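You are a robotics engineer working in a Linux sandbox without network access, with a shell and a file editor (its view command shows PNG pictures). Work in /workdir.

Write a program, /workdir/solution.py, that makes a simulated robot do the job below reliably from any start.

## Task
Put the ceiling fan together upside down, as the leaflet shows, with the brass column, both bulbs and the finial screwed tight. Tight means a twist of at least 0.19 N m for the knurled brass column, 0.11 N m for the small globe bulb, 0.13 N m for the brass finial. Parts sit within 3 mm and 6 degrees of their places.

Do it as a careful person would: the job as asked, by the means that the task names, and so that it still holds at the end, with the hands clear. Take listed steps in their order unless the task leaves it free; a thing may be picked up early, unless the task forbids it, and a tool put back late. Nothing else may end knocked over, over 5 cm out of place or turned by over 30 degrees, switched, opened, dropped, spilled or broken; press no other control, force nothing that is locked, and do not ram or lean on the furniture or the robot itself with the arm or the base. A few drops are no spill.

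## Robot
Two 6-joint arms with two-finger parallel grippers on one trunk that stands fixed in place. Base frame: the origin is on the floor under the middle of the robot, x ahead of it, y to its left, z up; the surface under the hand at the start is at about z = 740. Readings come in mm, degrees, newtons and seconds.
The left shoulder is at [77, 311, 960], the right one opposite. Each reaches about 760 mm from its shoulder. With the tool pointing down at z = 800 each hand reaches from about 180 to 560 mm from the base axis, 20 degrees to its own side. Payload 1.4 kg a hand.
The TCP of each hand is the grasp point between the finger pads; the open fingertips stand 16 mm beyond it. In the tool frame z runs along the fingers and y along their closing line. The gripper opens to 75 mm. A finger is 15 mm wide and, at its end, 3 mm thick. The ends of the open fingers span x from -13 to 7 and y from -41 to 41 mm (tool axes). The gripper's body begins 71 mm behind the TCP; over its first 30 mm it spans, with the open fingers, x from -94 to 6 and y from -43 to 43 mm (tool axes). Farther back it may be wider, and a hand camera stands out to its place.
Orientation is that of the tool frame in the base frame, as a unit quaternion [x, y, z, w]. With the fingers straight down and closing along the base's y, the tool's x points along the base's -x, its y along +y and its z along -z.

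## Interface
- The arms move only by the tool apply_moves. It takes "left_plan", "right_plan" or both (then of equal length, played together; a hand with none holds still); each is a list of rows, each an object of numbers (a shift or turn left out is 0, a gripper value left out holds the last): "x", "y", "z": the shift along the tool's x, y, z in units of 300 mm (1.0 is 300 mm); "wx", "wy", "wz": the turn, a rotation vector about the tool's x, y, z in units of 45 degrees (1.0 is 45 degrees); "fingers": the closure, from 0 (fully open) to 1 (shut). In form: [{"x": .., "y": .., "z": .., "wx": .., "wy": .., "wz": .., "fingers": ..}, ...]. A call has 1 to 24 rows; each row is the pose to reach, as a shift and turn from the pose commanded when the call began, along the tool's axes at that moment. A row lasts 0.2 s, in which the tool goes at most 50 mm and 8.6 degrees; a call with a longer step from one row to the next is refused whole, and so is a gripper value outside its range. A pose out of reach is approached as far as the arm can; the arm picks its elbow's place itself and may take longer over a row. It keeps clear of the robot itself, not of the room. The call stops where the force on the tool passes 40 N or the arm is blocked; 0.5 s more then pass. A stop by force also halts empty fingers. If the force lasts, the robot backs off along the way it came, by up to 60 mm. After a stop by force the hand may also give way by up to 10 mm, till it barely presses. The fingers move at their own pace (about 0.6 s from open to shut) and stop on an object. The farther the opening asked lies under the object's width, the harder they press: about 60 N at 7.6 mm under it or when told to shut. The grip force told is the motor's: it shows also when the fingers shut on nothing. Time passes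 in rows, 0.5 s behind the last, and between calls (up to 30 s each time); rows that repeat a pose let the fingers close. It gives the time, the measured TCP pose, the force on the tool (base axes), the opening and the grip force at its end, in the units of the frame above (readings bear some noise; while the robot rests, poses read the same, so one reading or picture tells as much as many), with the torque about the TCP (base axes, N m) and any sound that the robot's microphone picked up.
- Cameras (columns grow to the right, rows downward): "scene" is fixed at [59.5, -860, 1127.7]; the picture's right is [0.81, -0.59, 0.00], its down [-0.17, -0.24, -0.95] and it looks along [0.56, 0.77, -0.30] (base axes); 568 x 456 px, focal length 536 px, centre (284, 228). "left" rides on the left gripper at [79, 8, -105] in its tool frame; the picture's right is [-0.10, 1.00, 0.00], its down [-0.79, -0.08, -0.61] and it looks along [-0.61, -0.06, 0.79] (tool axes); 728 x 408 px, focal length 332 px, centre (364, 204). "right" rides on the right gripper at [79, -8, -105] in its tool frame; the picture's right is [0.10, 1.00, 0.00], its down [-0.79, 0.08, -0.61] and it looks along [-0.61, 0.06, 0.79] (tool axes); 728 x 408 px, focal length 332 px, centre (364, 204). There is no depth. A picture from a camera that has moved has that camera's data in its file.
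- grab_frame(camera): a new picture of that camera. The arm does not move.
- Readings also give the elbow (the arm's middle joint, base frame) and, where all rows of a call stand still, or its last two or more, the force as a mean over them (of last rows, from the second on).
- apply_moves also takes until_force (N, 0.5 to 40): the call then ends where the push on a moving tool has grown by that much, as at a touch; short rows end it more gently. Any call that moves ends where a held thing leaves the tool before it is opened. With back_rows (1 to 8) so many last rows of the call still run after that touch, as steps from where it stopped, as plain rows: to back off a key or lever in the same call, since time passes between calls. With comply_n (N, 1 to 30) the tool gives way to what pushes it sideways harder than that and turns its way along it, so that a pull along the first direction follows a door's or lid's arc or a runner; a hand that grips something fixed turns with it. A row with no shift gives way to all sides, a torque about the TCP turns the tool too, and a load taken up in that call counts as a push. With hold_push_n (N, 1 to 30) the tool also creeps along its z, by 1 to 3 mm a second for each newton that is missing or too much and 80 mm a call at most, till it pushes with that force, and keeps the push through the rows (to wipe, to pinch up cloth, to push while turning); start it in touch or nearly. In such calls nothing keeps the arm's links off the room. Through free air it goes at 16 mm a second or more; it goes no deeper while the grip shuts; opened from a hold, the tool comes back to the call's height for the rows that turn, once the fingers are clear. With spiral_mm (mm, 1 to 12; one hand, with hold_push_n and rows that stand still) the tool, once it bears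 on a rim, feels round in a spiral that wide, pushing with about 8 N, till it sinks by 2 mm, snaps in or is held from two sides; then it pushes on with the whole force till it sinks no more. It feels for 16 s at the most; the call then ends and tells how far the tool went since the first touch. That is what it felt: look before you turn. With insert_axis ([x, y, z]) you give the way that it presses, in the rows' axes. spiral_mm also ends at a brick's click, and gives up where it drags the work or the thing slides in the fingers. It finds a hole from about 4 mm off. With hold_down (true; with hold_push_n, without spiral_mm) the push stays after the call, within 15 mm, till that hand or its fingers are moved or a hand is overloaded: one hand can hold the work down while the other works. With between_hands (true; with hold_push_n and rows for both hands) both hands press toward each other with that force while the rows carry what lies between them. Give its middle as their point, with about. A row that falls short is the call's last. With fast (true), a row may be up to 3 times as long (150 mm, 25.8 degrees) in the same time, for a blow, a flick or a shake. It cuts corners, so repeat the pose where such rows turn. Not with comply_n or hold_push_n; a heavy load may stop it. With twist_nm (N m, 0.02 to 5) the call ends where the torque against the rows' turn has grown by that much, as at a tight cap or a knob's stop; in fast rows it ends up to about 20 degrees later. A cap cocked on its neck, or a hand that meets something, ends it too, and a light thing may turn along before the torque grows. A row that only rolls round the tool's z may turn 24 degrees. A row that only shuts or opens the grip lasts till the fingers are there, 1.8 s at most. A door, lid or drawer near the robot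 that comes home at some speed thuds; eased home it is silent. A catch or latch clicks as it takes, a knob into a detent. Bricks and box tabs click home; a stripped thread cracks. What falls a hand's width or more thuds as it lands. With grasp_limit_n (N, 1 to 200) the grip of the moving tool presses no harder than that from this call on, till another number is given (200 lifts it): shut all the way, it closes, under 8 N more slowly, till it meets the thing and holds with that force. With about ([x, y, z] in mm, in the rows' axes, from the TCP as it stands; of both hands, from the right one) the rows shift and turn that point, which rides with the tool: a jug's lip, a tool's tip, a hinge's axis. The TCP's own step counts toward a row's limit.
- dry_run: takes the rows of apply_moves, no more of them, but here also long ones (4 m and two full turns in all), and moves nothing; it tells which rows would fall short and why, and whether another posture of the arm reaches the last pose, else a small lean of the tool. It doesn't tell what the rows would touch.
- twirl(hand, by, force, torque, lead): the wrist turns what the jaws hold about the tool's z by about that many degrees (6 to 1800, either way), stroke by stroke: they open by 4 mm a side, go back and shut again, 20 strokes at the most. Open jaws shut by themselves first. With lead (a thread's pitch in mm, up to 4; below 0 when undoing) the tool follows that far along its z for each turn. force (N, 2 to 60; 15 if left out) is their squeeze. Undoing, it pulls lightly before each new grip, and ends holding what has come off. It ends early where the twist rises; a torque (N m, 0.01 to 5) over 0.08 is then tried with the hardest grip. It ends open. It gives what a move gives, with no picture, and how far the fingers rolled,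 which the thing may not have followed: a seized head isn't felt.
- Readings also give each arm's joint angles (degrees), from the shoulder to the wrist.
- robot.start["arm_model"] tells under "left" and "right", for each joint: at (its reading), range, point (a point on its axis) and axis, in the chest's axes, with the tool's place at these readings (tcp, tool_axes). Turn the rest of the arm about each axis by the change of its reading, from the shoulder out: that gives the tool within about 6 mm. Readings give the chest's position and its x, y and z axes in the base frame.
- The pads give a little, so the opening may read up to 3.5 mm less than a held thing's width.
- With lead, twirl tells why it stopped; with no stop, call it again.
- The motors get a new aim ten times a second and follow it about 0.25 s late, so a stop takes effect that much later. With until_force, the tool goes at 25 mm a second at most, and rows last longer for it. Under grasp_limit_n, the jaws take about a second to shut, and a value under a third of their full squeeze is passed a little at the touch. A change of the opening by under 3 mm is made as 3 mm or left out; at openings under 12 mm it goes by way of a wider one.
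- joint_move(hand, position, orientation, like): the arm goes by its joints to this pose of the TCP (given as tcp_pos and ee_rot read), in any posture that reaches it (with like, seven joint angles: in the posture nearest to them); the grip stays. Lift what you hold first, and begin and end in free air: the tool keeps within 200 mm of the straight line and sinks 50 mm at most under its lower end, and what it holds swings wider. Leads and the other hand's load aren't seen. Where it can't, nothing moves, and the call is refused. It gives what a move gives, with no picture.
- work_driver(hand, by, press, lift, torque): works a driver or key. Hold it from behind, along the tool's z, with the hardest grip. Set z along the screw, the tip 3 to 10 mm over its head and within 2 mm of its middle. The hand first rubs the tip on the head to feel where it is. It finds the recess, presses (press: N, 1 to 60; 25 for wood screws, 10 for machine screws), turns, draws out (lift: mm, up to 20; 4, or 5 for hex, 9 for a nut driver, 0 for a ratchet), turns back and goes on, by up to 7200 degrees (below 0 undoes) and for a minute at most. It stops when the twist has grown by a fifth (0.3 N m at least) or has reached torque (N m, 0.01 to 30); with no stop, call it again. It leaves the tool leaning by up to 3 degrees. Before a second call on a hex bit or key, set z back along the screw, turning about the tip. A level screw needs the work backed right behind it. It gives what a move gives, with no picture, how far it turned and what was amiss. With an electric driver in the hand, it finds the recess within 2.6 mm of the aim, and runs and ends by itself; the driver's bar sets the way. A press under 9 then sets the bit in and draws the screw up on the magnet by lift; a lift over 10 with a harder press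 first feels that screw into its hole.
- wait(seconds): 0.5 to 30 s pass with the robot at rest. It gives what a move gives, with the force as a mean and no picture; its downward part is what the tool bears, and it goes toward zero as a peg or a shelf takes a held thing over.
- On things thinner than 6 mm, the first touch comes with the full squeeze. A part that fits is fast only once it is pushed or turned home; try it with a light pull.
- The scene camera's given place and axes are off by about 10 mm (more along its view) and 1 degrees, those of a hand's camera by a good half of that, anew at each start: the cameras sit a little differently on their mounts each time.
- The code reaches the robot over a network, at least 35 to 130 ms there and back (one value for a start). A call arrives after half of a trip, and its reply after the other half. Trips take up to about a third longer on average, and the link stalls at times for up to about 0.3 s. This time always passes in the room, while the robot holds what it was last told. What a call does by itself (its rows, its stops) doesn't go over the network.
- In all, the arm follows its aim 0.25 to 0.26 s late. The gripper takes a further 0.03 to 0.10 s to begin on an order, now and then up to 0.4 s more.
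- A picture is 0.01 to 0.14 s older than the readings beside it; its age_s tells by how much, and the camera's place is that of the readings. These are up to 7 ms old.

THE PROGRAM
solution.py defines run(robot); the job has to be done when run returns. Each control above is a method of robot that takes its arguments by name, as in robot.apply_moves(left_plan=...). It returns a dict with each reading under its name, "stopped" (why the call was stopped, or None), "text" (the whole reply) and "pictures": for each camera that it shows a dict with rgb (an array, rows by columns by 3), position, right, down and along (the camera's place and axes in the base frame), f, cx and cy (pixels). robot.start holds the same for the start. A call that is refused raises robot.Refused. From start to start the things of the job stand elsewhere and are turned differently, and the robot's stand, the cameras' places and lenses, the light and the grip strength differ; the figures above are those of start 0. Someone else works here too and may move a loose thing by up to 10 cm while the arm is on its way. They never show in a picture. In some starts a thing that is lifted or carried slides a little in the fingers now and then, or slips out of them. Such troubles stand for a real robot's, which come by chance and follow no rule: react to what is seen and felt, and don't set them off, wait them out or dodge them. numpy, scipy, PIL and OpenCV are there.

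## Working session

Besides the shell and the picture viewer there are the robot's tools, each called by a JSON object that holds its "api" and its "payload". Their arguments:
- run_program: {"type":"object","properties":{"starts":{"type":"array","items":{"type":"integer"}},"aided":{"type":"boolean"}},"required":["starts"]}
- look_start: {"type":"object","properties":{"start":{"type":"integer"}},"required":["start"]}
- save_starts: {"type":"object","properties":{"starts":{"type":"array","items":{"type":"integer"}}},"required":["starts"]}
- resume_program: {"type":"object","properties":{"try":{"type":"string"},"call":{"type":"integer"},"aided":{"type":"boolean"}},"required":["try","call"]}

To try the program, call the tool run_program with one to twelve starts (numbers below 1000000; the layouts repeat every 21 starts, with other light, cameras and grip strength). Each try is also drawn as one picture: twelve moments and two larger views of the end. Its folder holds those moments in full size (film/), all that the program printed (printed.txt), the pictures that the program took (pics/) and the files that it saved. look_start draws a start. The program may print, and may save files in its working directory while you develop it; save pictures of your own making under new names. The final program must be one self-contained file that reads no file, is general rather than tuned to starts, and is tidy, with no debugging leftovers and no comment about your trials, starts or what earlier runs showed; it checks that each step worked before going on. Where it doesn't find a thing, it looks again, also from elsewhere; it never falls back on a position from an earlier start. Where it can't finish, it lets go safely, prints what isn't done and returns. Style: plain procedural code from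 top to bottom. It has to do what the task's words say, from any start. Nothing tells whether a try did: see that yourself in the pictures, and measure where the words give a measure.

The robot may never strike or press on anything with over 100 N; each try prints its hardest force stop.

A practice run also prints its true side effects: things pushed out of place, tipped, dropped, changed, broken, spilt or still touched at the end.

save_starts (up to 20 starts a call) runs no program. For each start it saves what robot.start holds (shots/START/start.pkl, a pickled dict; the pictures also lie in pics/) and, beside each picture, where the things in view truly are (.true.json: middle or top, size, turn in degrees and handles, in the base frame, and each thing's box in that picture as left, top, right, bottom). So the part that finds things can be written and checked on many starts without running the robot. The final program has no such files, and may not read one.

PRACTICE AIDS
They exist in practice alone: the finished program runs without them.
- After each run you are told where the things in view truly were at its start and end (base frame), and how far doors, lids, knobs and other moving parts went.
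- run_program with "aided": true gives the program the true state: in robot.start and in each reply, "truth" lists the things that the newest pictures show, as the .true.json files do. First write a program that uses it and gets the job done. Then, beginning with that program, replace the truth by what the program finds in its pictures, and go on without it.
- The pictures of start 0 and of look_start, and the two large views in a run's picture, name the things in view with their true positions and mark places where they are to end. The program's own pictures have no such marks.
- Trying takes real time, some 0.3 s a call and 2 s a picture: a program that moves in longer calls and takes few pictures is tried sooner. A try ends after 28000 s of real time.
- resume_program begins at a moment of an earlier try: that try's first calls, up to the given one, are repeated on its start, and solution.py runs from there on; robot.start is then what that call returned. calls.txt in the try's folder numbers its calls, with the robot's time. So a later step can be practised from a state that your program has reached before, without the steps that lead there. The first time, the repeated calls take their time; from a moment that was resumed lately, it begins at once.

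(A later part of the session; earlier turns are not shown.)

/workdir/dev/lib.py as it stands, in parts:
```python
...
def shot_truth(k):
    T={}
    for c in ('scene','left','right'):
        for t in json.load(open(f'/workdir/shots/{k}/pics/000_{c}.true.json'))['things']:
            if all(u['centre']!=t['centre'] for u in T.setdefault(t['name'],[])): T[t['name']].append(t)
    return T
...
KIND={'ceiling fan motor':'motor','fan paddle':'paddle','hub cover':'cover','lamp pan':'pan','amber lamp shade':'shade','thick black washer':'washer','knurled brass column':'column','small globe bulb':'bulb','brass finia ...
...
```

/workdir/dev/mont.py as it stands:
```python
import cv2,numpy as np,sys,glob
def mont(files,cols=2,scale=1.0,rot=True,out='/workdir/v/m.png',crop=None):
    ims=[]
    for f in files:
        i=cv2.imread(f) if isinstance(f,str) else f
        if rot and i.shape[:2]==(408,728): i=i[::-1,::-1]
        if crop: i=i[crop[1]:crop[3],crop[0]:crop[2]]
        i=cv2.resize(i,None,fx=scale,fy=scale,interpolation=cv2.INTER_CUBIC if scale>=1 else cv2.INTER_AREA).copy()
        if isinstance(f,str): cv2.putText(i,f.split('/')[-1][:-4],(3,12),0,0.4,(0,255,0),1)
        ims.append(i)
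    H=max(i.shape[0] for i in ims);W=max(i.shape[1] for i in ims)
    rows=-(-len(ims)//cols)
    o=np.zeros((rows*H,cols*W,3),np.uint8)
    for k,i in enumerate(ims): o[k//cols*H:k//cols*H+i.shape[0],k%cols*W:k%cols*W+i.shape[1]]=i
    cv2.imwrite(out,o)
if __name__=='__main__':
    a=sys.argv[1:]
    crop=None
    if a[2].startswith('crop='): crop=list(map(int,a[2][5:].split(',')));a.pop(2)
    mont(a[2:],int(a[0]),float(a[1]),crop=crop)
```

```bash
cd /workdir; cat dev/lib.py dev/hooks.py dev/show.py dev/util.py; cat solution.py
```

```text
import glob,json,pickle,sys,os,time
for _f in sorted(glob.glob('/workdir/src/*.py')): exec(compile(open(_f).read(),_f,'exec'))
np.set_printoptions(precision=2,suppress=True,linewidth=200)
from mont import mont
from util import Log
def rawpic(path):
    j=json.load(open(path[:-4]+'.json')); j['rgb']=cv2.imread(path)[...,::-1]; return j
def loadpic(path):
    j=rawpic(path); p=prepare(j); p['path']=path; p['raw']=j['rgb']; return p
def readlog(d):
    f=open(d+'/log.pkl','rb');o=[]
    while True:
        try:o.append(pickle.load(f))
        except Exception: return o
def shot_truth(k):
    T={}
    for c in ('scene','left','right'):
        for t in json.load(open(f'/workdir/shots/{k}/pics/000_{c}.true.json'))['things']:
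            if all(u['centre']!=t['centre'] for u in T.setdefault(t['name'],[])): T[t['name']].append(t)
    return T
def plot(panels,cols=3,W=420,H=300,out='/workdir/v/m.png'):
    """panels: list of (title,[(x,y,bgr,line)])"""
    ims=[]
    for title,series in panels:
        im=np.full((H,W,3),255,np.uint8);xs=np.concatenate([s[0] for s in series]);ys=np.concatenate([s[1] for s in series])
        lo=np.array([xs.min(),ys.min()]);hi=np.array([xs.max(),ys.max()]);sp=(hi-lo)+1e-9;lo=lo-.05*sp;sp=sp*1.1
        f=lambda x,y:(int((x-lo[0])/sp[0]*(W-1)),int(H-1-(y-lo[1])/sp[1]*(H-1)))
        for a in (0,1):
            st=10**np.floor(np.log10(sp[a]/3));st*=1 if sp[a]/st<9 else 2 if sp[a]/st<18 else 5
            for v in np.arange(np.ceil(lo[a]/st),(lo[a]+sp[a])/st)*st:
                p=f(v,v);c=(150,)*3 if abs(v)<1e-9 else (225,)*3
                cv2.line(im,(p[0],0) if a==0 else (0,p[1]),(p[0],H) if a==0 else (W,p[1]),c);cv2.putText(im,'%g'%round(v,6),(p[0]+2,H-3) if a==0 else (2,p[1]-2),0,.35,(0,0,0))
        for x,y,c,line in series:
            P=[f(a,b) for a,b in zip(x,y)]
            for p in P: cv2.circle(im,p,2,c,-1)
            if line: cv2.polylines(im,[np.array(P)],False,c)
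        cv2.putText(im,title,(40,14),0,.5,(0,0,0));cv2.rectangle(im,(0,0),(W-1,H-1),(0,0,0));ims.append(im)
    mont(ims,cols,1,out=out)
COL=[(0,0,255),(255,0,0),(0,160,0),(0,0,0),(200,0,200),(0,160,200)]
def pose_of(r,h):
    T=shift(np.array(r[h+'_tcp_pos']));T[:3,:3]=Rotation.from_quat(r[h+'_ee_rot']).as_matrix();return T
KIND={'ceiling fan motor':'motor','fan paddle':'paddle','hub cover':'cover','lamp pan':'pan','amber lamp shade':'shade','thick black washer':'washer','knurled brass column':'column','small globe bulb':'bulb','brass finial':'finial','tan felt board':'board'}
def draw(pic,camera,names=None,s=1.5,crop=None,rot=True,label=None):
    im=cv2.resize(np.ascontiguousarray(pic['raw'][...,::-1]),None,fx=s,fy=s,interpolation=cv2.INTER_CUBIC)
    back=inv(pose_of_frame(camera+' camera'))
    for n in (parts() if names is None else names):
        sh,bl=(finger_outline(n,opening_of(n)),[]) if n in HANDS else (SHAPES[kind_of(n)],[(a,back@b,c) for a,b,c in blinds_for(camera,n)])
        T=back@pose_of_frame(n);l=visible_lines(pic,sh,T,bl);px,nn=trace(pic,l,T)
        for p,d,t in zip(px,unit(nn),l['tones']):
            f=lambda p:tuple(int(v) for v in ((p+0.5)*s-0.5)*16)
            cv2.circle(im,f(p),10,(0,255,0),-1,cv2.LINE_AA,4)
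            if t: cv2.line(im,f(p),f(p+2*d),(0,255,255),1,cv2.LINE_AA,4)
    if rot and pic['raw'].shape[0]==408: im=im[::-1,::-1]
    if crop: im=im[int(crop[1]*s):int(crop[3]*s),int(crop[0]*s):int(crop[2]*s)]
    im=np.ascontiguousarray(im)
    if label: cv2.putText(im,label,(3,14),0,.5,(0,255,255),1)
    return im
def frames_of(run):
    """yields (call index, last reply, camera, path) for each grab_frame of a logged run"""
    d='/workdir/runs/'+run;log=readlog(d);last=log[0][2]
    files={c:[f for f in sorted(glob.glob(d+'/pics/*_%s.png'%c),key=lambda f:int(os.path.basename(f).split('_')[0]))][1:] for c in ('left','right','scene')}
    for i,(n,k,r) in enumerate(log):
        if 'left_tcp_pos' in r: last=r
        if n=='grab_frame' and files[k['camera']]: yield i,last,k['camera'],files[k['camera']].pop(0)
def start_of(run):
    d='/workdir/runs/'+run;s=dict(readlog(d)[0][2]);s['pictures']={c:rawpic(f'{d}/pics/000_{c}.png') for c in ('left','right','scene')};return s
def truth_pose(t):
    k=KIND[t['name']];c=np.array(t['centre'])
    if k=='paddle': return shift(c)@spin(Z,t['yaw'])@spin(Y,t['tilt'])@shift(-123.7,0,4.5)
    if k=='board': return shift(c[0],c[1],749)@spin(Z,t['yaw']+90)
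    return shift(c[0],c[1],c[2]-t['size'][2]/2 if t['tilt'] else 749)@spin(Z,t['yaw']+90)
def truth_init(things,spread=.5,skip=('bulb','finial')):
    n={}
    for t in things:
        k=KIND.get(t['name'])
        if k is None or k in skip: continue
        n[k]=n.get(k,0)+1;name=k+(' %d'%n[k] if k in('paddle','bulb') else '')
        attach(name,'world',truth_pose(t),[4,4,4,3,3,3] if k=='paddle' or t['tilt'] else [spread,spread,.2,.1,.1,.5])
"""Development hooks: logging of looks and moves. exec'd into the program's globals."""
import copy
DEV=SimpleNamespace(f=None,n=0,save=True)
def say(*a):
    if DEV.f is None: DEV.f=open('trace.txt','w')
    print('%6.1f'%job.reply['t'],*a,file=DEV.f,flush=True)
def tilt_of(T): return angle_between(T[:3,2],Z)
def state(h):
    r=job.reply;return 'F %s M %s o %.1f g %.0f'%(np.array(r.get(h+'_mean force',r[h+'_contact_force'])).round(1),np.array(r[h+'_torque']),r[h+'_opening'],r[h+'_grasp_force'])
def snapshot(): return {k:copy.deepcopy(v) for k,v in vars(job).items() if k not in('robot','reply')}|{'reply':{k:v for k,v in job.reply.items() if k!='pictures'}}
_sight=sight
def sight(picture,camera,name,*a,**k):
    before=pose_of_frame(name);eye=pose_of_frame(camera+' camera');out=_sight(picture,camera,name,*a,**k)
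    m=middle_of(name);d=apply(inv(pose_of_frame(camera+' camera'))@pose_of_frame(name),m)-apply(inv(eye)@before,m)
    DEV.seen.append('%s %d/%.2f%s'%(name,out[0],out[1],d.round(1)));return out
DEV.seen=[]
_look=look
def look(camera,*names,**k):
    DEV.seen=[];before=snapshot();out=_look(camera,*names,**k);DEV.n+=1
    say('  look#%d'%DEV.n,camera,'; '.join(DEV.seen))
    after=snapshot();after['cov']=None;before['cov']=before['cov'].astype(np.float32)
    with open('looks.pkl','ab') as f: pickle.dump((DEV.n,camera,names,before,after),f)
    return out
_drive=drive
def drive(hand,angles,*a,**k):
    q0=job.angles[hand];m=job.more_lead[hand].copy();_drive(hand,angles,*a,**k)
    with open('moves.pkl','ab') as f: pickle.dump((hand,q0,angles,m,k,job.angles[hand],weight_torques(hand,job.angles[hand]),riders(hand)),f)
def checkpoint(label):
    with open('state_%s.pkl'%label,'wb') as f: pickle.dump((job.robot.n,snapshot()),f)
    say('CHECKPOINT',label,'call',job.robot.n)
def resume(robot,run,label):
    n,s=pickle.load(open('/workdir/runs/%s/state_%s.pkl'%(run,label),'rb'))
    for k,v in s.items(): setattr(job,k,v)
    job.robot=Log(robot);job.robot.n=n
"""show.py run look-numbers [scale] [cols] [crop]"""
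from lib import *
def looks(run):
    d='/workdir/runs/'+run;f=open(d+'/looks.pkl','rb');o=[]
    files={c:sorted([p for p in glob.glob(d+'/pics/*_%s.png'%c)],key=lambda f:int(os.path.basename(f).split('_')[0])) for c in ('left','right','scene')}
    grabs=[(k['camera'],r['pictures'][k['camera']]['position']) for n,k,r in readlog(d) if n=='grab_frame'];pos={}
    for c in files:
        mine=[p for cc,p in grabs if cc==c];have=[(p,json.load(open(p[:-4]+'.json'))['position']) for p in files[c][1:]];out=[]
        for p in mine:
            hit=[i for i,(_,q) in enumerate(have) if np.abs(np.array(p)-q).max()<.06]
            out.append(have[hit[0]][0] if hit else None)
            if hit: have=have[hit[0]+1:]
        files[c]=out
    while True:
        try: e=pickle.load(f)
        except Exception: return o
        o.append((*e,files[e[1]].pop(0) if files[e[1]] else None))
def restore(s):
    for k,v in s.items(): setattr(job,k,copy.deepcopy(v))
    if job.cov is not None: job.cov=job.cov.astype(float)
import copy
if __name__=='__main__':
    L=looks(sys.argv[1]);ims=[];a=sys.argv[3:];s=float(a[0]) if a else .7;crop=eval(a[2]) if len(a)>2 else None
    for n in eval('['+sys.argv[2]+']'):
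        e=L[abs(n)-1];restore(e[4]);ims.append(draw(loadpic(e[5]),e[1],[x for x in e[2] if x in job.frames] if n>0 else [],s=s,crop=crop,label='%d %s'%(n,e[1])))
    mont(ims,int(a[1]) if len(a)>1 else 3,1,rot=False)
import numpy as np, pickle, time, sys
from kin import *
np.set_printoptions(precision=2,suppress=True,linewidth=200)
class Log:
    """Wraps the robot and records calls and replies."""
    def __init__(s,robot):
        s.r=robot; s.start=robot.start; s.Refused=robot.Refused; s.f=open('log.pkl','wb'); s.n=0
        pickle.dump(('start',{},s.strip(robot.start)),s.f)
    def strip(s,r):
        r=dict(r); r['pictures']={c:{k:v for k,v in p.items() if k!='rgb'} for c,p in r.get('pictures',{}).items()}
        return r
    def __getattr__(s,name):
        def call(**k):
            s.n+=1
            try: r=getattr(s.r,name)(**k)
            except s.Refused as e:
                pickle.dump((name,k,{'refused':str(e)}),s.f); s.f.flush(); raise
            pickle.dump((name,k,s.strip(r)),s.f); s.f.flush()
            return r
        return call
def readlog(d):
    f=open(d+'/log.pkl','rb');o=[]
    while True:
        try:o.append(pickle.load(f))
        except EOFError: return o
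import sys
sys.path.insert(0,'/workdir/dev')
exec(open('/workdir/dev/lib.py').read())
for f in ('hooks','exp1','exp2'): exec(compile(open('/workdir/dev/%s.py'%f).read(),f,'exec'))
def run(robot):
    job.robot=Log(robot);begin_tracking(robot.start);job.aims={};job.more_lead={h:np.zeros((2,6)) for h in HANDS}
    for h in HANDS: aim_at_rest(h)
    for h in HANDS:
        for p,yaw,pitch in (((340,130,1020),-20,5),((500,230,1020),-10,25),((470,400,1000),10,20),((300,380,1000),0,5)):
            travel(h,angles_for(h,tool_pose(p*mirror(h),yaw*mirror(h)[1],pitch)));job.robot.grab_frame(camera=h)
```

```bash
cd /workdir; cat dev/exp1.py dev/exp2.py; ls runs/014_start21 runs/014_start21/pics; cat runs/014_start21/printed.txt | head
```

```text
GRIP=dict(cover=(26,(-3,0,6),72,40),pan=(18.5,(-3,0,5),48,50),shade=(100.5,(-1,0,8),62,40),washer=(7.5,(0,0,12),55,25),column=(36,(-5,0,0),48,40),finial=(11,(-1,0,9),45,30),bulb=(38.6,(-3,0,3),52,20),motor=(125,(-4,0,3),40,200))
def upright(name,yaw,pitch):
    z,pad,o,f=GRIP[kind_of(name)];return tool_pose(apply(pose_of_frame(name),z*Z),yaw,pitch)@shift(-np.array(pad))
def home(h): travel(h,angles_for(h,tool_pose([300,SHOULDERS[h][1]*1.1,1020],0,15)))
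def miss(h,T): return six_of(inv(shift(T[:3,3]))@tool_of(h)@inv(T)@shift(T[:3,3])).round(1)
def take(h,name,G,opening,squeeze,lift=40):
    rel=inv(pose_of_frame(name))@G;back=unit(Z-.7*G[:3,2]);set_fingers(h,opening)
    travel(h,angles_for(h,shift(back*55)@G));look(h,name,'board','motor')
    slide(h,shift(back*18)@pose_of_frame(name)@rel);look(h,name)
    G=pose_of_frame(name)@rel;slide(h,G,.3);say('at',name,miss(h,G))
    if length(miss(h,G)[:3])>2.5: slide(h,G,.3);say('at',name,miss(h,G))
    look(h,name);set_fingers(h,0,squeeze);say('gripped',state(h))
    if name=='motor': return
    hold=inv(tool_of(h))@pose_of_frame(name);attach(name,h,hold,[1.5,1.5,1.5,2,3,2])
    slide(h,shift(0,0,lift)@tool_of(h),.3);say('lifted',state(h));look(h,name);say('in hand',six_of(inv(hold)@job.frames[name][1]).round(1))
def watch(h,point,r=8,elev=10):
    o=other_hand(h);own=unit(pose_of_frame(h+' camera')[:3,3]-point)
    target=point+np.array([[0,0,0],[r,0,0],[-r,0,0],[0,r,0],[0,-r,0],[0,0,r],[0,0,2*r]])
    q=viewpoint(o,target,lambda e:-length(e-point)/300-np.abs(unit(e-point)@own)-np.abs(np.degrees(np.arcsin(unit(e-point)[:,2]))-elev)/60,scene_of(arm=h))
    if opening_of(o)<70: set_fingers(o,75)
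    travel(o,q)
def creep(h,change,drag,preload=0):
    q=job.angles[h];s=np.sign(change)*(np.abs(change)>.04);goal=holding_aims(h,q+change*np.abs(s));f=drag[(s>0).astype(int),np.arange(6)]
    play(h,[goal+s*f+change*[0,0,0,.6,.6,.6]+preload]+[goal+s*f+preload]*2+[goal+preload])
    drag[(s>0).astype(int),np.arange(6)]=np.clip(f+.7*s*(q+change-job.angles[h]),.6*FRICTION,1.7*FRICTION)
def goal_for(name,seat,round_):
    goal=pose_of_frame('motor')@seat
    if round_: goal=goal@spin(Z,heading((inv(goal)@pose_of_frame(name))[:3,0]))
    return goal
def offset(name,seat,round_,tip=0*Z):
    g=goal_for(name,seat,round_)@shift(tip);return six_of(inv(g)@pose_of_frame(name)@shift(tip))*1
def off_w(name,seat,round_,tip=0*Z):
    g=goal_for(name,seat,round_);o=offset(name,seat,round_,tip);return np.r_[rotate(g,o[:3]),rotate(g,o[3:])].round(1)
def both(h,name,refs):
    look(h,name,*refs);look(other_hand(h),name,*refs)
def line_up(h,name,seat,round_,refs,tip=0*Z,hover=8,tol=.4):
    drag=np.array([FRICTION,FRICTION])
    for k in range(3):
        slide(h,shift(0,0,hover)@goal_for(name,seat,round_)@inv(job.frames[name][1]),.3);both(h,name,refs);o=off_w(name,seat,round_,tip);say('coarse',o)
        if length(o[:2])<3 and length(o[3:])<1.2 and o[2]>hover-3: break
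    for k in range(10):
        P=true_links(h,job.angles[h]);p=apply(pose_of_frame(name),tip);J=np.radians(np.cross(joint_axes(P),p-P[:6,:3,3])).T
        d=np.linalg.solve(J[:,[1,3,4]],apply(goal_for(name,seat,round_),tip)-p);e=J[:2,3:5]@d[1:]
        say('fine',off_w(name,seat,round_,tip),e)
        if length(e)<tol:
            if k and not seen: both(h,name,refs);seen=True;continue
            return J,drag
        creep(h,np.r_[0,0,0,d[1:]*(length(J[:2,3:5].T*d[1:,None])>tol/2),0],drag);seen=False
    return J,drag
def enter(h,name,seat,round_,refs,depth,tip=0*Z,**k):
    J,drag=line_up(h,name,seat,round_,refs,tip,**k);o=off_w(name,seat,round_,tip)
    creep(h,np.array([0,-(o[2]+depth)/J[2,1],0,0,0,0]),drag);say('entered?',off_w(name,seat,round_,tip),state(h));both(h,name,refs);say('   seen',off_w(name,seat,round_,tip))
def let_go(h,name,opening,seat,refs):
    set_fingers(h,opening);attach(name,'motor',inv(pose_of_frame('motor'))@pose_of_frame(name),[1,1,4,2,2,2]);both(h,name,refs)
    say('released',off_w(name,seat,kind_of(name) not in('pan','paddle')))
def leave(h): T=tool_of(h);slide(h,shift(unit(Z-.7*T[:3,2])*55)@T)
def truth(name):
    say('truth',[(t['name'],t['centre'],t['yaw'],t['tilt']) for t in job.robot.grab_frame(camera='scene').get('truth',[]) if KIND.get(t['name']) in name]);DEV.n+=1
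    with open('looks.pkl','ab') as f: pickle.dump((DEV.n,'scene',(),snapshot(),snapshot()),f)
def over(h,name,seat,yaw,rise=35):
    T=shift(0,0,rise)@pose_of_frame('motor')@seat@inv(job.frames[name][1])
    if yaw is not None: T=spin(Z,yaw-heading(T[:3,1])+90,(pose_of_frame('motor')@seat)[:3,3])@T
    travel(h,angles_for(h,T))
def stack(h,name,z,pitch,yaw,pyaw,top=STUD_TOP,refs=('motor',)):
    k=kind_of(name);rnd=k!='pan'
    take(h,name,upright(name,heading(pose_of_frame(name)[:3,3]-SHOULDERS[h]) if yaw is None else yaw,pitch),*GRIP[k][2:])
    entry=shift(0,0,top)@spin(Z,0 if rnd else 90*round(heading((inv(pose_of_frame('motor'))@pose_of_frame(name))[:3,0])/90))
    over(h,name,entry,pyaw);watch(h,apply(pose_of_frame('motor'),top*Z));both(h,name,refs)
    enter(h,name,entry,rnd,refs,5)
    seat=shift(0,0,z-top)@entry
    for level in [l for l in (top-15,top-35,top-55) if l>z+8]+[z-2]:
        slide(h,shift(0,0,level-z)@goal_for(name,seat,rnd)@inv(job.frames[name][1]),.15);say('down',level-z,off_w(name,seat,rnd),state(h))
    both(h,name,refs);say('seen',off_w(name,seat,rnd));let_go(h,name,GRIP[k][2],seat,refs);leave(h);truth([k,'motor'])
def swing(h,axis,by,pace,push,drop=0,twist=0):
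    T=tool_of(h);n=int(abs(by)/3)+1;u=np.arange(1,n+1)/n
    follow(h,angles_for(h,shift(np.outer(u*drop,-Z))@spin(Z,by*u,axis)@T),pace,push=-push*Z,twist=twist)
def screw(h,name,seat,refs,yaws,pitch,strokes,push=3,opening=None,squeeze=None):
    k=kind_of(name);axis=(pose_of_frame('motor')@seat)[:3,3]
    for i in range(strokes):
        y0=heading(tool_of(h)[:3,1])-90
        follow(h,[job.angles[h]],push=-push*Z);say('pressed',off_w(name,seat,True),state(h))
        for part in (1,2):
            y=heading(tool_of(h)[:3,1])-90;want=y0+(yaws[1]-y0)*part/2
            swing(h,axis,want-y,.6,push);say(' stroke',i,'yaw %.1f of %.1f'%(heading(tool_of(h)[:3,1])-90,want),off_w(name,seat,True),state(h),job.reply['text'].split('sound')[1:])
        follow(h,[job.angles[h]]);let_go(h,name,opening or GRIP[k][2]-10,seat,refs)
        if i%2==0: truth([k,'motor'])
        ys=np.linspace(heading(tool_of(h)[:3,1])-90,yaws[0],12)[1:];follow(h,angles_for(h,upright(name,ys,pitch)),.9);say('back',miss(h,upright(name,yaws[0],pitch)))
        set_fingers(h,0,squeeze or GRIP[k][3]);say('regripped',miss(h,upright(name,yaws[0],pitch)),state(h));attach(name,h,inv(tool_of(h))@pose_of_frame(name),[1,1,1,1,1,1])
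def shove(h,goal):
    rel=inv(pose_of_frame('motor'))@tool_of(h);start=tool_of(h)
    for k in range(4):
        T=goal@rel;d=miss(h,T)
        if length(d[:2])<4 and abs(d[5])<3: break
        way=-d[:3]*[1,1,0];arc=-np.radians(d[5])*45;n=np.hypot(length(way),arc)
        slide(h,T,.35,push=(7+2*k)*way/n,twist=(.33+.08*k)*arc/n);say('shoved',miss(h,T),state(h))
    follow(h,[job.angles[h]]);set_fingers(h,40);attach('motor','world',shift(0,0,FELT-(tool_of(h)@inv(rel))[2,3])@shift((tool_of(h)@inv(rel))[:3,3])@spin(Z,heading((tool_of(h)@inv(rel))[:3,0])),[5,5,.3,.1,.1,4]);look(h,'motor');leave(h);look(h,'board','motor');say('motor',six_of(pose_of_frame('motor')));truth(['motor'])
def paddle(h,name,head,pitch=-10,at=30):
    G=pose_of_frame(name)@tool_pose([at,0,7],0,pitch)@shift(3,0,-5);take(h,name,G,42,200,45)
    m=heading(pose_of_frame('motor')[:3,0]);a=45+90*round((head-m-45)/90);seat=spin(Z,a)@shift(SOCKET_AT,0,SOCKET_TOP);entry=shift(0,0,21)@seat
    over(h,name,entry,None,25);watch(h,(pose_of_frame('motor')@seat)[:3,3]+3*Z,elev=15);both(h,name,['motor'])
    enter(h,name,entry,False,['motor'],5,tip=-21*Z)
    for level,push in ((10,0),(0,0),(0,4),(0,8),(0,14),(0,0)):
        slide(h,shift(0,0,level)@goal_for(name,seat,False)@inv(job.frames[name][1]),.15,push=-push*Z);say('down',level,push,off_w(name,seat,False),state(h),job.reply['text'].split('sound')[1:])
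    both(h,name,['motor']);say('seen',off_w(name,seat,False));let_go(h,name,40,seat,['motor']);leave(h);both(h,name,['motor']);say('left',off_w(name,seat,False));truth(['paddle','motor'])
def begin(robot):
    job.robot=Log(robot);begin_tracking(robot.start);job.aims={};job.more_lead={h:np.zeros((2,6)) for h in HANDS}
    for h in HANDS: aim_at_rest(h)
    truth_init(robot.start['truth'],2)
    if 'board' not in job.frames: attach('board','world',pose_of_frame('motor')@shift(20,0,0),[3,3,.2,.1,.1,1])
    for h,y in (('left',-35),('right',35)):
        for yaw,p in ((0,15),(y,40)):
            travel(h,angles_for(h,tool_pose([350,SHOULDERS[h][1]*.8,1000],yaw,p)));look(h,'motor','board',*[n for n in parts() if n not in('motor','board')])
def line_up(h,name,entry,rnd,refs,tip=0*Z,hover=7,tol=.4):
    def target():
        g=goal_for(name,entry,rnd);q=angles_for(h,g@inv(job.frames[name][1]));P=true_links(h,q);p=apply(g,tip)
        J=np.radians(np.cross(joint_axes(P),p-P[:6,:3,3])).T;return q+np.eye(6)[1]*hover/J[2,1],J
    follow(h,[target()[0]-[.6,.8,.8,1,1,1]],.3);both(h,name,refs)
    for k in range(3):
        q,J=target();settle(h,q);e=job.angles[h]-q;say('settled',e,J@e,off_w(name,entry,rnd,tip))
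        if length((J@e)[:2])<2 and abs((J@e)[2])<3 and np.abs(e).max()<.6: break
    both(h,name,refs)
    for k in range(6):
        P=true_links(h,job.angles[h]);p=apply(pose_of_frame(name),tip);J=np.radians(np.cross(joint_axes(P),p-P[:6,:3,3])).T
        d=np.linalg.solve(J[:,[1,3,4]],apply(goal_for(name,entry,rnd),tip)-p)
        E=J[:2,3:5]-np.outer(J[:2,1],J[2,3:5])/J[2,1];e=E@d[1:];say('fine',off_w(name,entry,rnd,tip),e)
        if length(e)<tol: break
        settle(h,job.angles[h]+np.r_[0,0,0,d[1:],0],[j for j in (3,4) if length(E[:,j-3])*abs(d[j-2])>tol*.6])
    return J
def sink(h,J,mm,push=0):
    q=job.angles[h];n=3+int(mm/6);drive(h,q+np.outer(np.arange(1,n+1)/n,np.eye(6)[1])*mm/-J[2,1],push=-push*Z,free=False)
def rub(h,J,width=2.5,reach=4,below=2.5,sweeps=8):
    A=J[:,[1,3,4]];out=unit(-J[:,3]*[1,1,0]);side=np.cross(Z,out);u=np.arange(1,3*sweeps+1)/3
    way=np.outer(u/sweeps*reach,out)+np.outer(width*2/np.pi*np.arcsin(np.sin(u*np.pi)),side)-below*Z
    rows=np.tile(job.angles[h],(len(u),1));rows[:,[1,3,4]]+=np.linalg.solve(A,way.T).T;drive(h,rows,push=-1*Z,free=False)
def enter(h,name,entry,rnd,refs,depth,tip=0*Z,**k):
    for attempt in range(4):
        J=line_up(h,name,entry,rnd,refs,tip,**k)
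        for i in range(2):
            o=off_w(name,entry,rnd,tip)
            if o[2]<-.7*depth: break
            sink(h,J,o[2]+depth);say('sunk',off_w(name,entry,rnd,tip),state(h))
            if off_w(name,entry,rnd,tip)[2]>-2: break
        if off_w(name,entry,rnd,tip)[2]>-2.5:
            rub(h,J,reach=2,sweeps=6);say('rubbed',off_w(name,entry,rnd,tip),state(h))
        both(h,name,refs);o=off_w(name,entry,rnd,tip);say('   seen',o)
        if o[2]<-2.5 and length(o[:2])<5: return
        slide(h,shift(0,0,18)@tool_of(h),.3)
    raise Failed('no entry')
def lower(h,name,seat,rnd,step=20):
    for i in range(9):
        o=off_w(name,seat,rnd);level=max(o[2]-step,-2)
        slide(h,shift(0,0,level)@goal_for(name,seat,rnd)@inv(job.frames[name][1]),.15,push=-1*Z,free=False);n=off_w(name,seat,rnd);say('down',level,n,state(h))
        if n[2]<1 or n[2]>o[2]-2: break
def stack(h,name,z,pitch,yaw,pyaw,top=STUD_TOP,refs=('motor',)):
    k=kind_of(name);rnd=k!='pan'
    take(h,name,upright(name,heading(pose_of_frame(name)[:3,3]-SHOULDERS[h]) if yaw is None else yaw,pitch),*GRIP[k][2:])
    entry=shift(0,0,top)@spin(Z,0 if rnd else 90*round(heading((inv(pose_of_frame('motor'))@pose_of_frame(name))[:3,0])/90))
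    over(h,name,entry,pyaw,30);watch(h,apply(pose_of_frame('motor'),top*Z));both(h,name,refs)
    enter(h,name,entry,rnd,refs,8)
    seat=shift(0,0,z-top)@entry;lower(h,name,seat,rnd)
    both(h,name,refs);say('seen',off_w(name,seat,rnd));let_go(h,name,GRIP[k][2],seat,refs);leave(h);truth([k,'motor']);checkpoint(k)
def swing(h,axis,by,pace,push,drop=0,twist=0):
    T=tool_of(h);n=int(abs(by)/3)+1;u=np.arange(1,n+1)/n
    follow(h,angles_for(h,shift(np.outer(u*drop,-Z))@spin(Z,by*u,axis)@T),pace,push=-push*Z,twist=twist,free=False)
def screw(h,name,seat,refs,yaws,pitch,strokes,push=2,opening=None,squeeze=None):
    k=kind_of(name);axis=(pose_of_frame('motor')@seat)[:3,3]
    for i in range(strokes):
        y0=heading(tool_of(h)[:3,1])-90
        swing(h,axis,yaws[1]-y0,.7,push);say(' stroke',i,'yaw %.1f of %.1f'%(heading(tool_of(h)[:3,1])-90,yaws[1]),off_w(name,seat,True),state(h),job.reply['text'].split('sound')[1:])
        both(h,name,refs);say('   seen',off_w(name,seat,True))
        let_go(h,name,opening or GRIP[k][2]-10,seat,refs)
        truth([k,'motor']);checkpoint('stroke%d'%i)
        if length(off_w(name,seat,True)[3:])>10: raise Failed('tilted')
        ys=np.linspace(heading(tool_of(h)[:3,1])-90,yaws[0],12)[1:];follow(h,angles_for(h,upright(name,ys,pitch)),.9);say('back',miss(h,upright(name,yaws[0],pitch)))
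        set_fingers(h,0,squeeze or GRIP[k][3]);say('regripped',miss(h,upright(name,yaws[0],pitch)),state(h));attach(name,h,inv(tool_of(h))@pose_of_frame(name),[1,1,1,1,1,1])
runs/014_start21:
calls.txt
film
film.png
log.pkl
moves.pkl
pics
printed.txt
solution.py

runs/014_start21/pics:
000_left.json
000_left.png
000_right.json
000_right.png
000_scene.json
000_scene.png
005_left.json
005_left.png
007_left.json
007_left.png
010_left.json
010_left.png
012_left.json
012_left.png
015_right.json
015_right.png
017_right.json
017_right.png
020_right.json
020_right.png
022_right.json
022_right.png
```

```bash
cd /workdir/dev; cat mont.py; d=../runs/014_start21/pics; python mont.py 3 0.85 $d/005_left.png $d/007_left.png $d/010_left.png $d/012_left.png $d/015_right.png $d/017_right.png $d/020_right.png $d/022_right.png $d/000_scene.png
```

```text
import cv2,numpy as np,sys,glob
def mont(files,cols=2,scale=1.0,rot=True,out='/workdir/v/m.png',crop=None):
    ims=[]
    for f in files:
        i=cv2.imread(f) if isinstance(f,str) else f
        if rot and i.shape[:2]==(408,728): i=i[::-1,::-1]
        if crop: i=i[crop[1]:crop[3],crop[0]:crop[2]]
        i=cv2.resize(i,None,fx=scale,fy=scale,interpolation=cv2.INTER_CUBIC if scale>=1 else cv2.INTER_AREA).copy()
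        if isinstance(f,str): cv2.putText(i,f.split('/')[-1][:-4],(3,12),0,0.4,(0,255,0),1)
        ims.append(i)
    H=max(i.shape[0] for i in ims);W=max(i.shape[1] for i in ims)
    rows=-(-len(ims)//cols)
    o=np.zeros((rows*H,cols*W,3),np.uint8)
    for k,i in enumerate(ims): o[k//cols*H:k//cols*H+i.shape[0],k%cols*W:k%cols*W+i.shape[1]]=i
    cv2.imwrite(out,o)
if __name__=='__main__':
    a=sys.argv[1:]
    crop=None
    if a[2].startswith('crop='): crop=list(map(int,a[2][5:].split(',')));a.pop(2)
    mont(a[2:],int(a[0]),float(a[1]),crop=crop)
```

View /workdir/v/m.png

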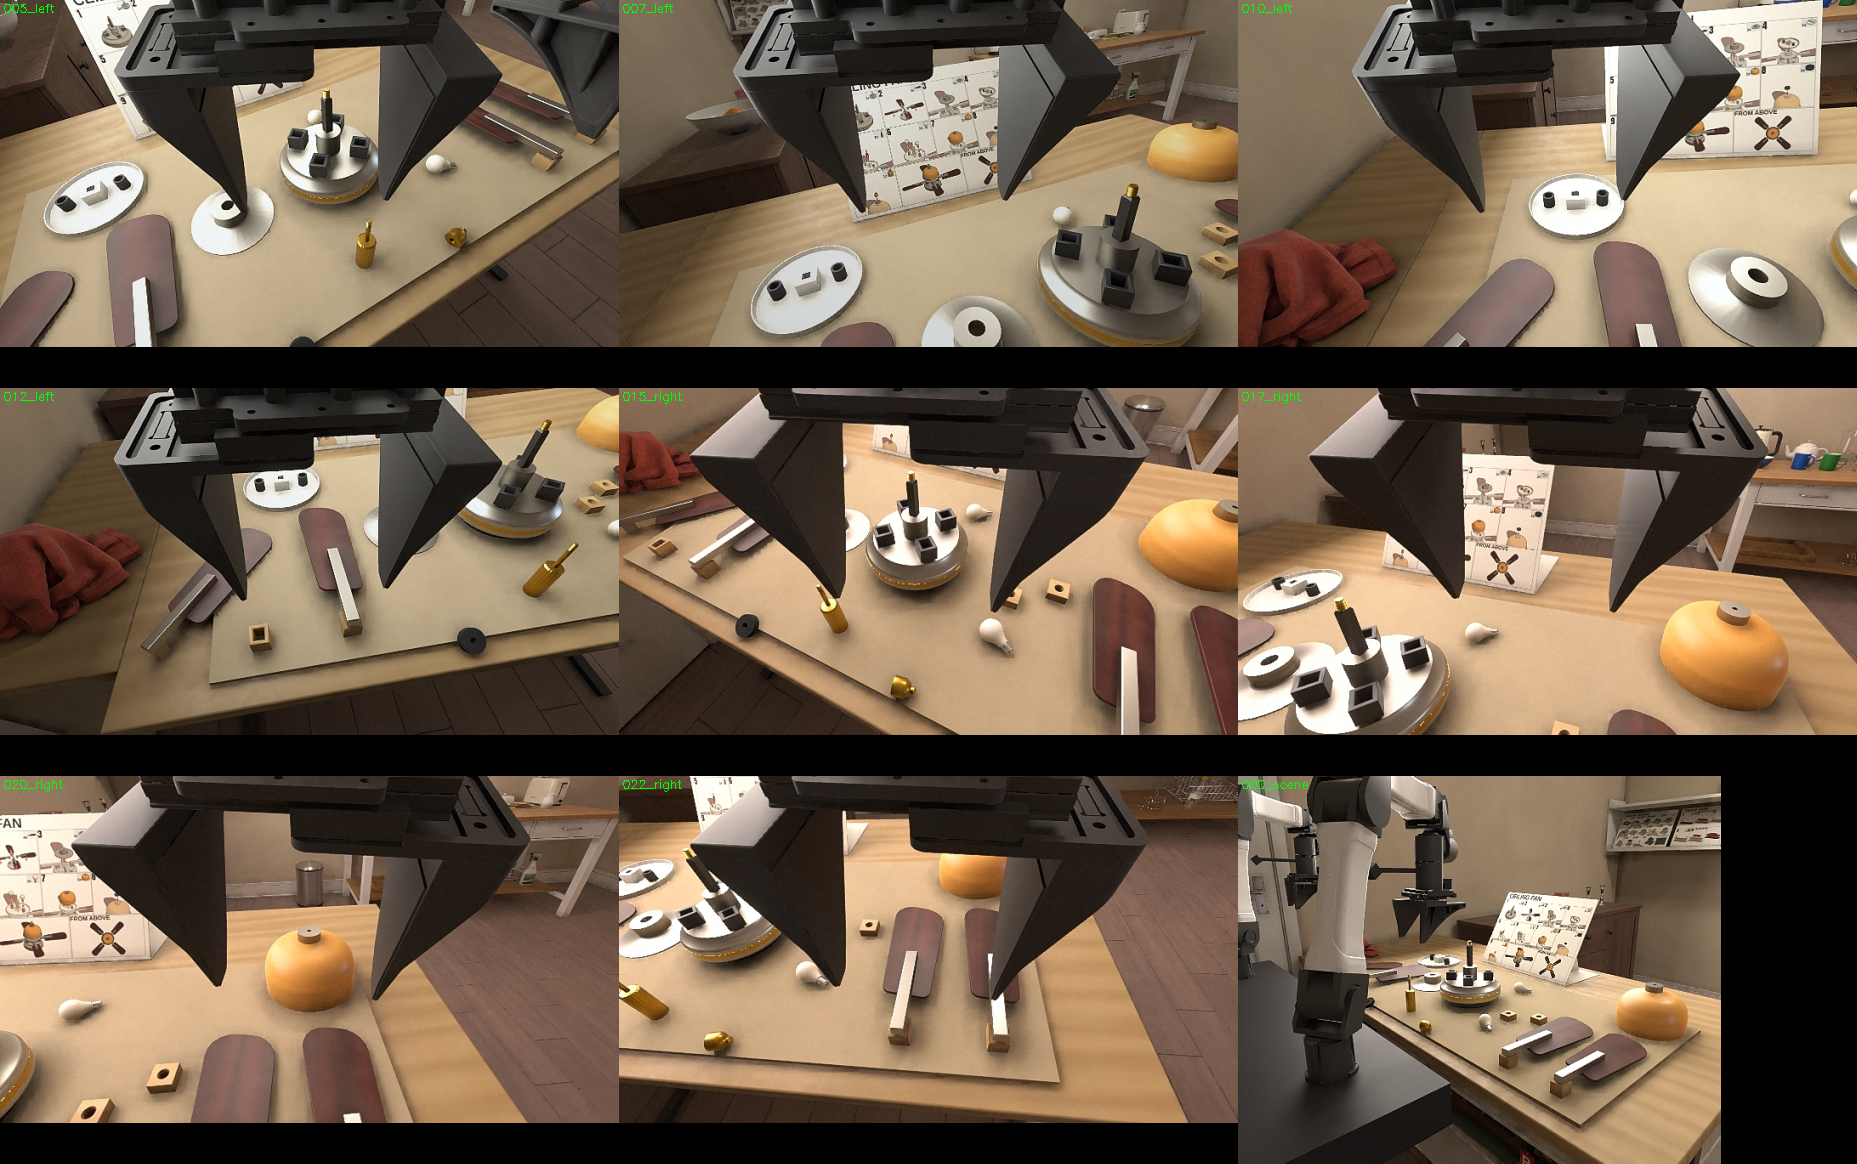

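```bash
cd /workdir/dev; cat > x1.py <<'EOF'
from lib import *
for k in range(21):
    T=shot_truth(k)
    s='%2d '%k
    for n in ('small globe bulb','brass finial','thick black washer','knurled brass column','fan paddle'):
        for t in T.get(n,[]):
            if n=='fan paddle' and abs(t['tilt'])<1: continue
            s+=' | %s %s y%d t%d'%(KIND[n][:3],np.array(t['centre']).round().astype(int),t['yaw'],t['tilt'])
    print(s)
print(T.keys()); print(T['brass finial'])
EOF
python x1.py
```

```text
 0  | bul [ 469 -172  761] y-84 t74 | bul [719 -62 761] y-24 t74 | fin [355 -89 761] y-170 t90 | was [336 172 752] y125 t29 | col [395  45 799] y-90 t0 | pad [498 521 754] y-35 t11 | pad [507 325 764] y0 t3 | pad [ 507 -325  764] y0 t3 | pad [ 507 -450  764] y0 t3
 1  | bul [ 433 -263  761] y77 t74 | bul [ 659 -174  761] y89 t74 | fin [ 431 -178  761] y91 t90 | was [ 419 -101  753] y-64 t0 | col [393   2 799] y-90 t0 | pad [507 406 764] y0 t3 | pad [506 281 764] y0 t3 | pad [ 504 -369  764] y0 t3 | pad [ 503 -494  764] y0 t3
 2  | bul [ 481 -172  761] y9 t74 | bul [729 -37 761] y50 t74 | fin [ 539 -167  761] y86 t90 | was [ 345 -117  753] y-81 t0 | col [395  -5 799] y-90 t0 | pad [507 400 764] y0 t3 | pad [507 275 764] y0 t3 | pad [ 507 -375  764] y0 t3 | pad [ 507 -500  764] y0 t3
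 3  | bul [ 434 -298  761] y-174 t74 | bul [ 642 -210  761] y103 t74 | fin [ 521 -272  761] y-167 t90 | was [361 -54 753] y-76 t0 | col [398  -2 799] y-89 t0 | pad [504 404 764] y1 t3 | pad [506 279 764] y1 t3 | pad [ 516 -370  764] y1 t3 | pad [ 518 -495  764] y1 t3
 4  | bul [ 441 -207  761] y126 t74 | bul [ 787 -271  761] y21 t74 | fin [ 358 -269  761] y-129 t90 | was [429  64 753] y-18 t0 | col [395  -5 799] y-90 t0 | pad [533 498 753] y-7 t22 | pad [507 275 764] y0 t3 | pad [ 507 -375  764] y0 t3 | pad [ 507 -500  764] y0 t3
 5  | bul [ 351 -276  760] y143 t70 | bul [ 643 -270  761] y136 t74 | fin [ 483 -261  761] y-113 t90 | was [354  64 753] y-67 t0 | col [393  -3 799] y-89 t0 | pad [500 403 764] y1 t3 | pad [502 278 764] y1 t3 | pad [ 509 -372  764] y1 t3 | pad [ 510 -497  764] y1 t3
 6  | bul [ 446 -198  761] y172 t74 | bul [ 539 -171  761] y-129 t74 | fin [ 328 -188  761] y-110 t90 | was [324 -42 753] y32 t0 | col [345  45 799] y-90 t0 | pad [457 450 764] y0 t3 | pad [457 325 764] y0 t3 | pad [ 457 -325  764] y0 t3 | pad [ 457 -450  764] y0 t3
 7  | bul [ 449 -233  761] y-77 t74 | bul [ 667 -271  761] y34 t74 | fin [ 493 -292  761] y-126 t90 | was [347  53 753] y-104 t0 | col [395  -5 799] y-90 t0 | pad [507 400 764] y0 t3 | pad [507 275 764] y0 t3 | pad [ 507 -375  764] y0 t3 | pad [ 506 -500  764] y0 t3
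 8  | bul [ 482 -225  761] y151 t74 | bul [ 658 -145  761] y-77 t74 | fin [ 428 -136  761] y66 t90 | was [359 109 753] y-144 t0 | col [348  25 799] y-88 t0 | pad [447 434 764] y2 t3 | pad [451 309 764] y2 t3 | pad [ 470 -341  764] y2 t3 | pad [ 474 -466  764] y2 t3
 9  | bul [ 426 -131  761] y128 t74 | bul [ 680 -239  761] y-166 t74 | fin [ 363 -205  761] y51 t90 | was [343 -78 753] y-99 t0 | col [395  -5 799] y-90 t0 | pad [507 400 764] y0 t3 | pad [507 275 764] y0 t3 | pad [ 507 -375  764] y0 t3 | pad [ 506 -500  764] y0 t3
10  | bul [ 461 -210  761] y-51 t74 | bul [ 663 -262  761] y-116 t74 | fin [ 380 -137  761] y-98 t90 | was [357 146 753] y57 t0 | col [394   6 799] y-89 t0 | pad [500 413 764] y1 t3 | pad [502 288 764] y1 t3 | pad [ 511 -362  764] y1 t3 | pad [ 512 -487  764] y1 t3
11  | bul [ 452 -252  761] y-147 t74 | bul [ 633 -182  761] y8 t74 | fin [ 355 -246  761] y-134 t90 | was [439 -60 753] y-167 t0 | col [395  -5 799] y-90 t0 | pad [507 400 764] y0 t3 | pad [507 275 764] y0 t3 | pad [ 507 -375  764] y0 t3 | pad [ 506 -500  764] y0 t3
12  | bul [ 407 -213  761] y-128 t74 | bul [ 540 -165  761] y-117 t74 | fin [ 492 -115  761] y-27 t90 | was [332 -42 753] y159 t0 | col [344  43 799] y-89 t0 | pad [450 450 764] y1 t3 | pad [452 325 764] y1 t3 | pad [ 462 -325  764] y1 t3 | pad [ 464 -450  764] y1 t3
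13  | bul [ 518 -164  761] y94 t74 | bul [ 574 -203  761] y93 t74 | fin [ 448 -282  761] y177 t90 | was [397  56 753] y-140 t0 | col [395  -5 799] y-90 t0 | pad [507 400 764] y0 t3 | pad [507 275 764] y0 t3 | pad [ 507 -375  764] y0 t3 | pad [ 506 -500  764] y0 t3
14  | bul [ 468 -226  761] y35 t74 | bul [723 -42 761] y-19 t74 | fin [ 469 -291  761] y-137 t90 | was [377 119 753] y-105 t0 | col [395  -5 799] y-90 t0 | pad [507 400 764] y0 t3 | pad [507 275 764] y0 t3 | pad [ 507 -375  764] y0 t3 | pad [ 506 -500  764] y0 t3
15  | bul [ 503 -250  761] y-54 t74 | bul [ 677 -194  761] y22 t74 | fin [ 341 -135  761] y-150 t90 | was [360 -54 753] y-143 t0 | col [345  45 799] y-90 t0 | pad [457 450 764] y0 t3 | pad [457 325 764] y0 t3 | pad [ 457 -325  764] y0 t3 | pad [ 457 -450  764] y0 t3
16  | bul [ 517 -246  761] y141 t74 | bul [ 668 -212  761] y-68 t74 | fin [ 408 -229  761] y139 t90 | was [404 156 753] y163 t0 | col [395  -5 799] y-90 t0 | pad [507 400 764] y0 t3 | pad [507 275 764] y0 t3 | pad [ 507 -375  764] y0 t3 | pad [ 506 -500  764] y0 t3
17  | bul [ 459 -225  761] y158 t74 | bul [667 -55 761] y2 t74 | fin [ 332 -121  761] y49 t90 | was [312 -26 753] y169 t0 | col [345  45 799] y-90 t0 | pad [457 450 764] y0 t3 | pad [457 325 764] y0 t3 | pad [ 457 -325  764] y0 t3 | pad [ 457 -450  764] y0 t3
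18  | bul [ 448 -287  761] y-47 t74 | bul [ 684 -195  761] y42 t74 | fin [ 502 -237  761] y-136 t90 | was [338  86 753] y172 t32 | col [395  -5 799] y-90 t0 | pad [507 400 764] y0 t3 | pad [507 275 764] y0 t3 | pad [ 507 -375  764] y0 t3 | pad [ 507 -500  764] y0 t3
19  | bul [ 426 -204  761] y170 t74 | bul [ 564 -180  761] y-37 t74 | fin [ 427 -273  761] y-155 t90 | was [391 160 753] y64 t0 | col [395  -5 799] y-90 t0 | pad [507 400 764] y0 t3 | pad [507 275 764] y0 t3 | pad [ 507 -375  764] y0 t3 | pad [ 506 -500  764] y0 t3
20  | bul [ 412 -221  761] y-154 t74 | bul [ 588 -238  761] y-143 t74 | fin [ 328 -235  761] y-82 t90 | was [294 115 753] y-15 t0 | col [345  36 799] y-91 t0 | pad [446 503 754] y-28 t11 | pad [460 315 764] y-1 t3 | pad [ 453 -335  764] y-1 t3 | pad [ 452 -460  764] y-1 t3
dict_keys(['ceiling fan motor', 'fan paddle', 'hub cover', 'lamp pan', 'amber lamp shade', 'thick black washer', 'knurled brass column', 'small globe bulb', 'brass finial', 'tan felt board'])
[{'name': 'brass finial', 'centre': [328.0, -235.0, 761.0], 'size': [24.0, 24.0, 29.0], 'yaw': -82.0, 'tilt': 90, 'foot_top_z': [745.0, 777.0], 'box': [205, 294, 223, 309]}]
```

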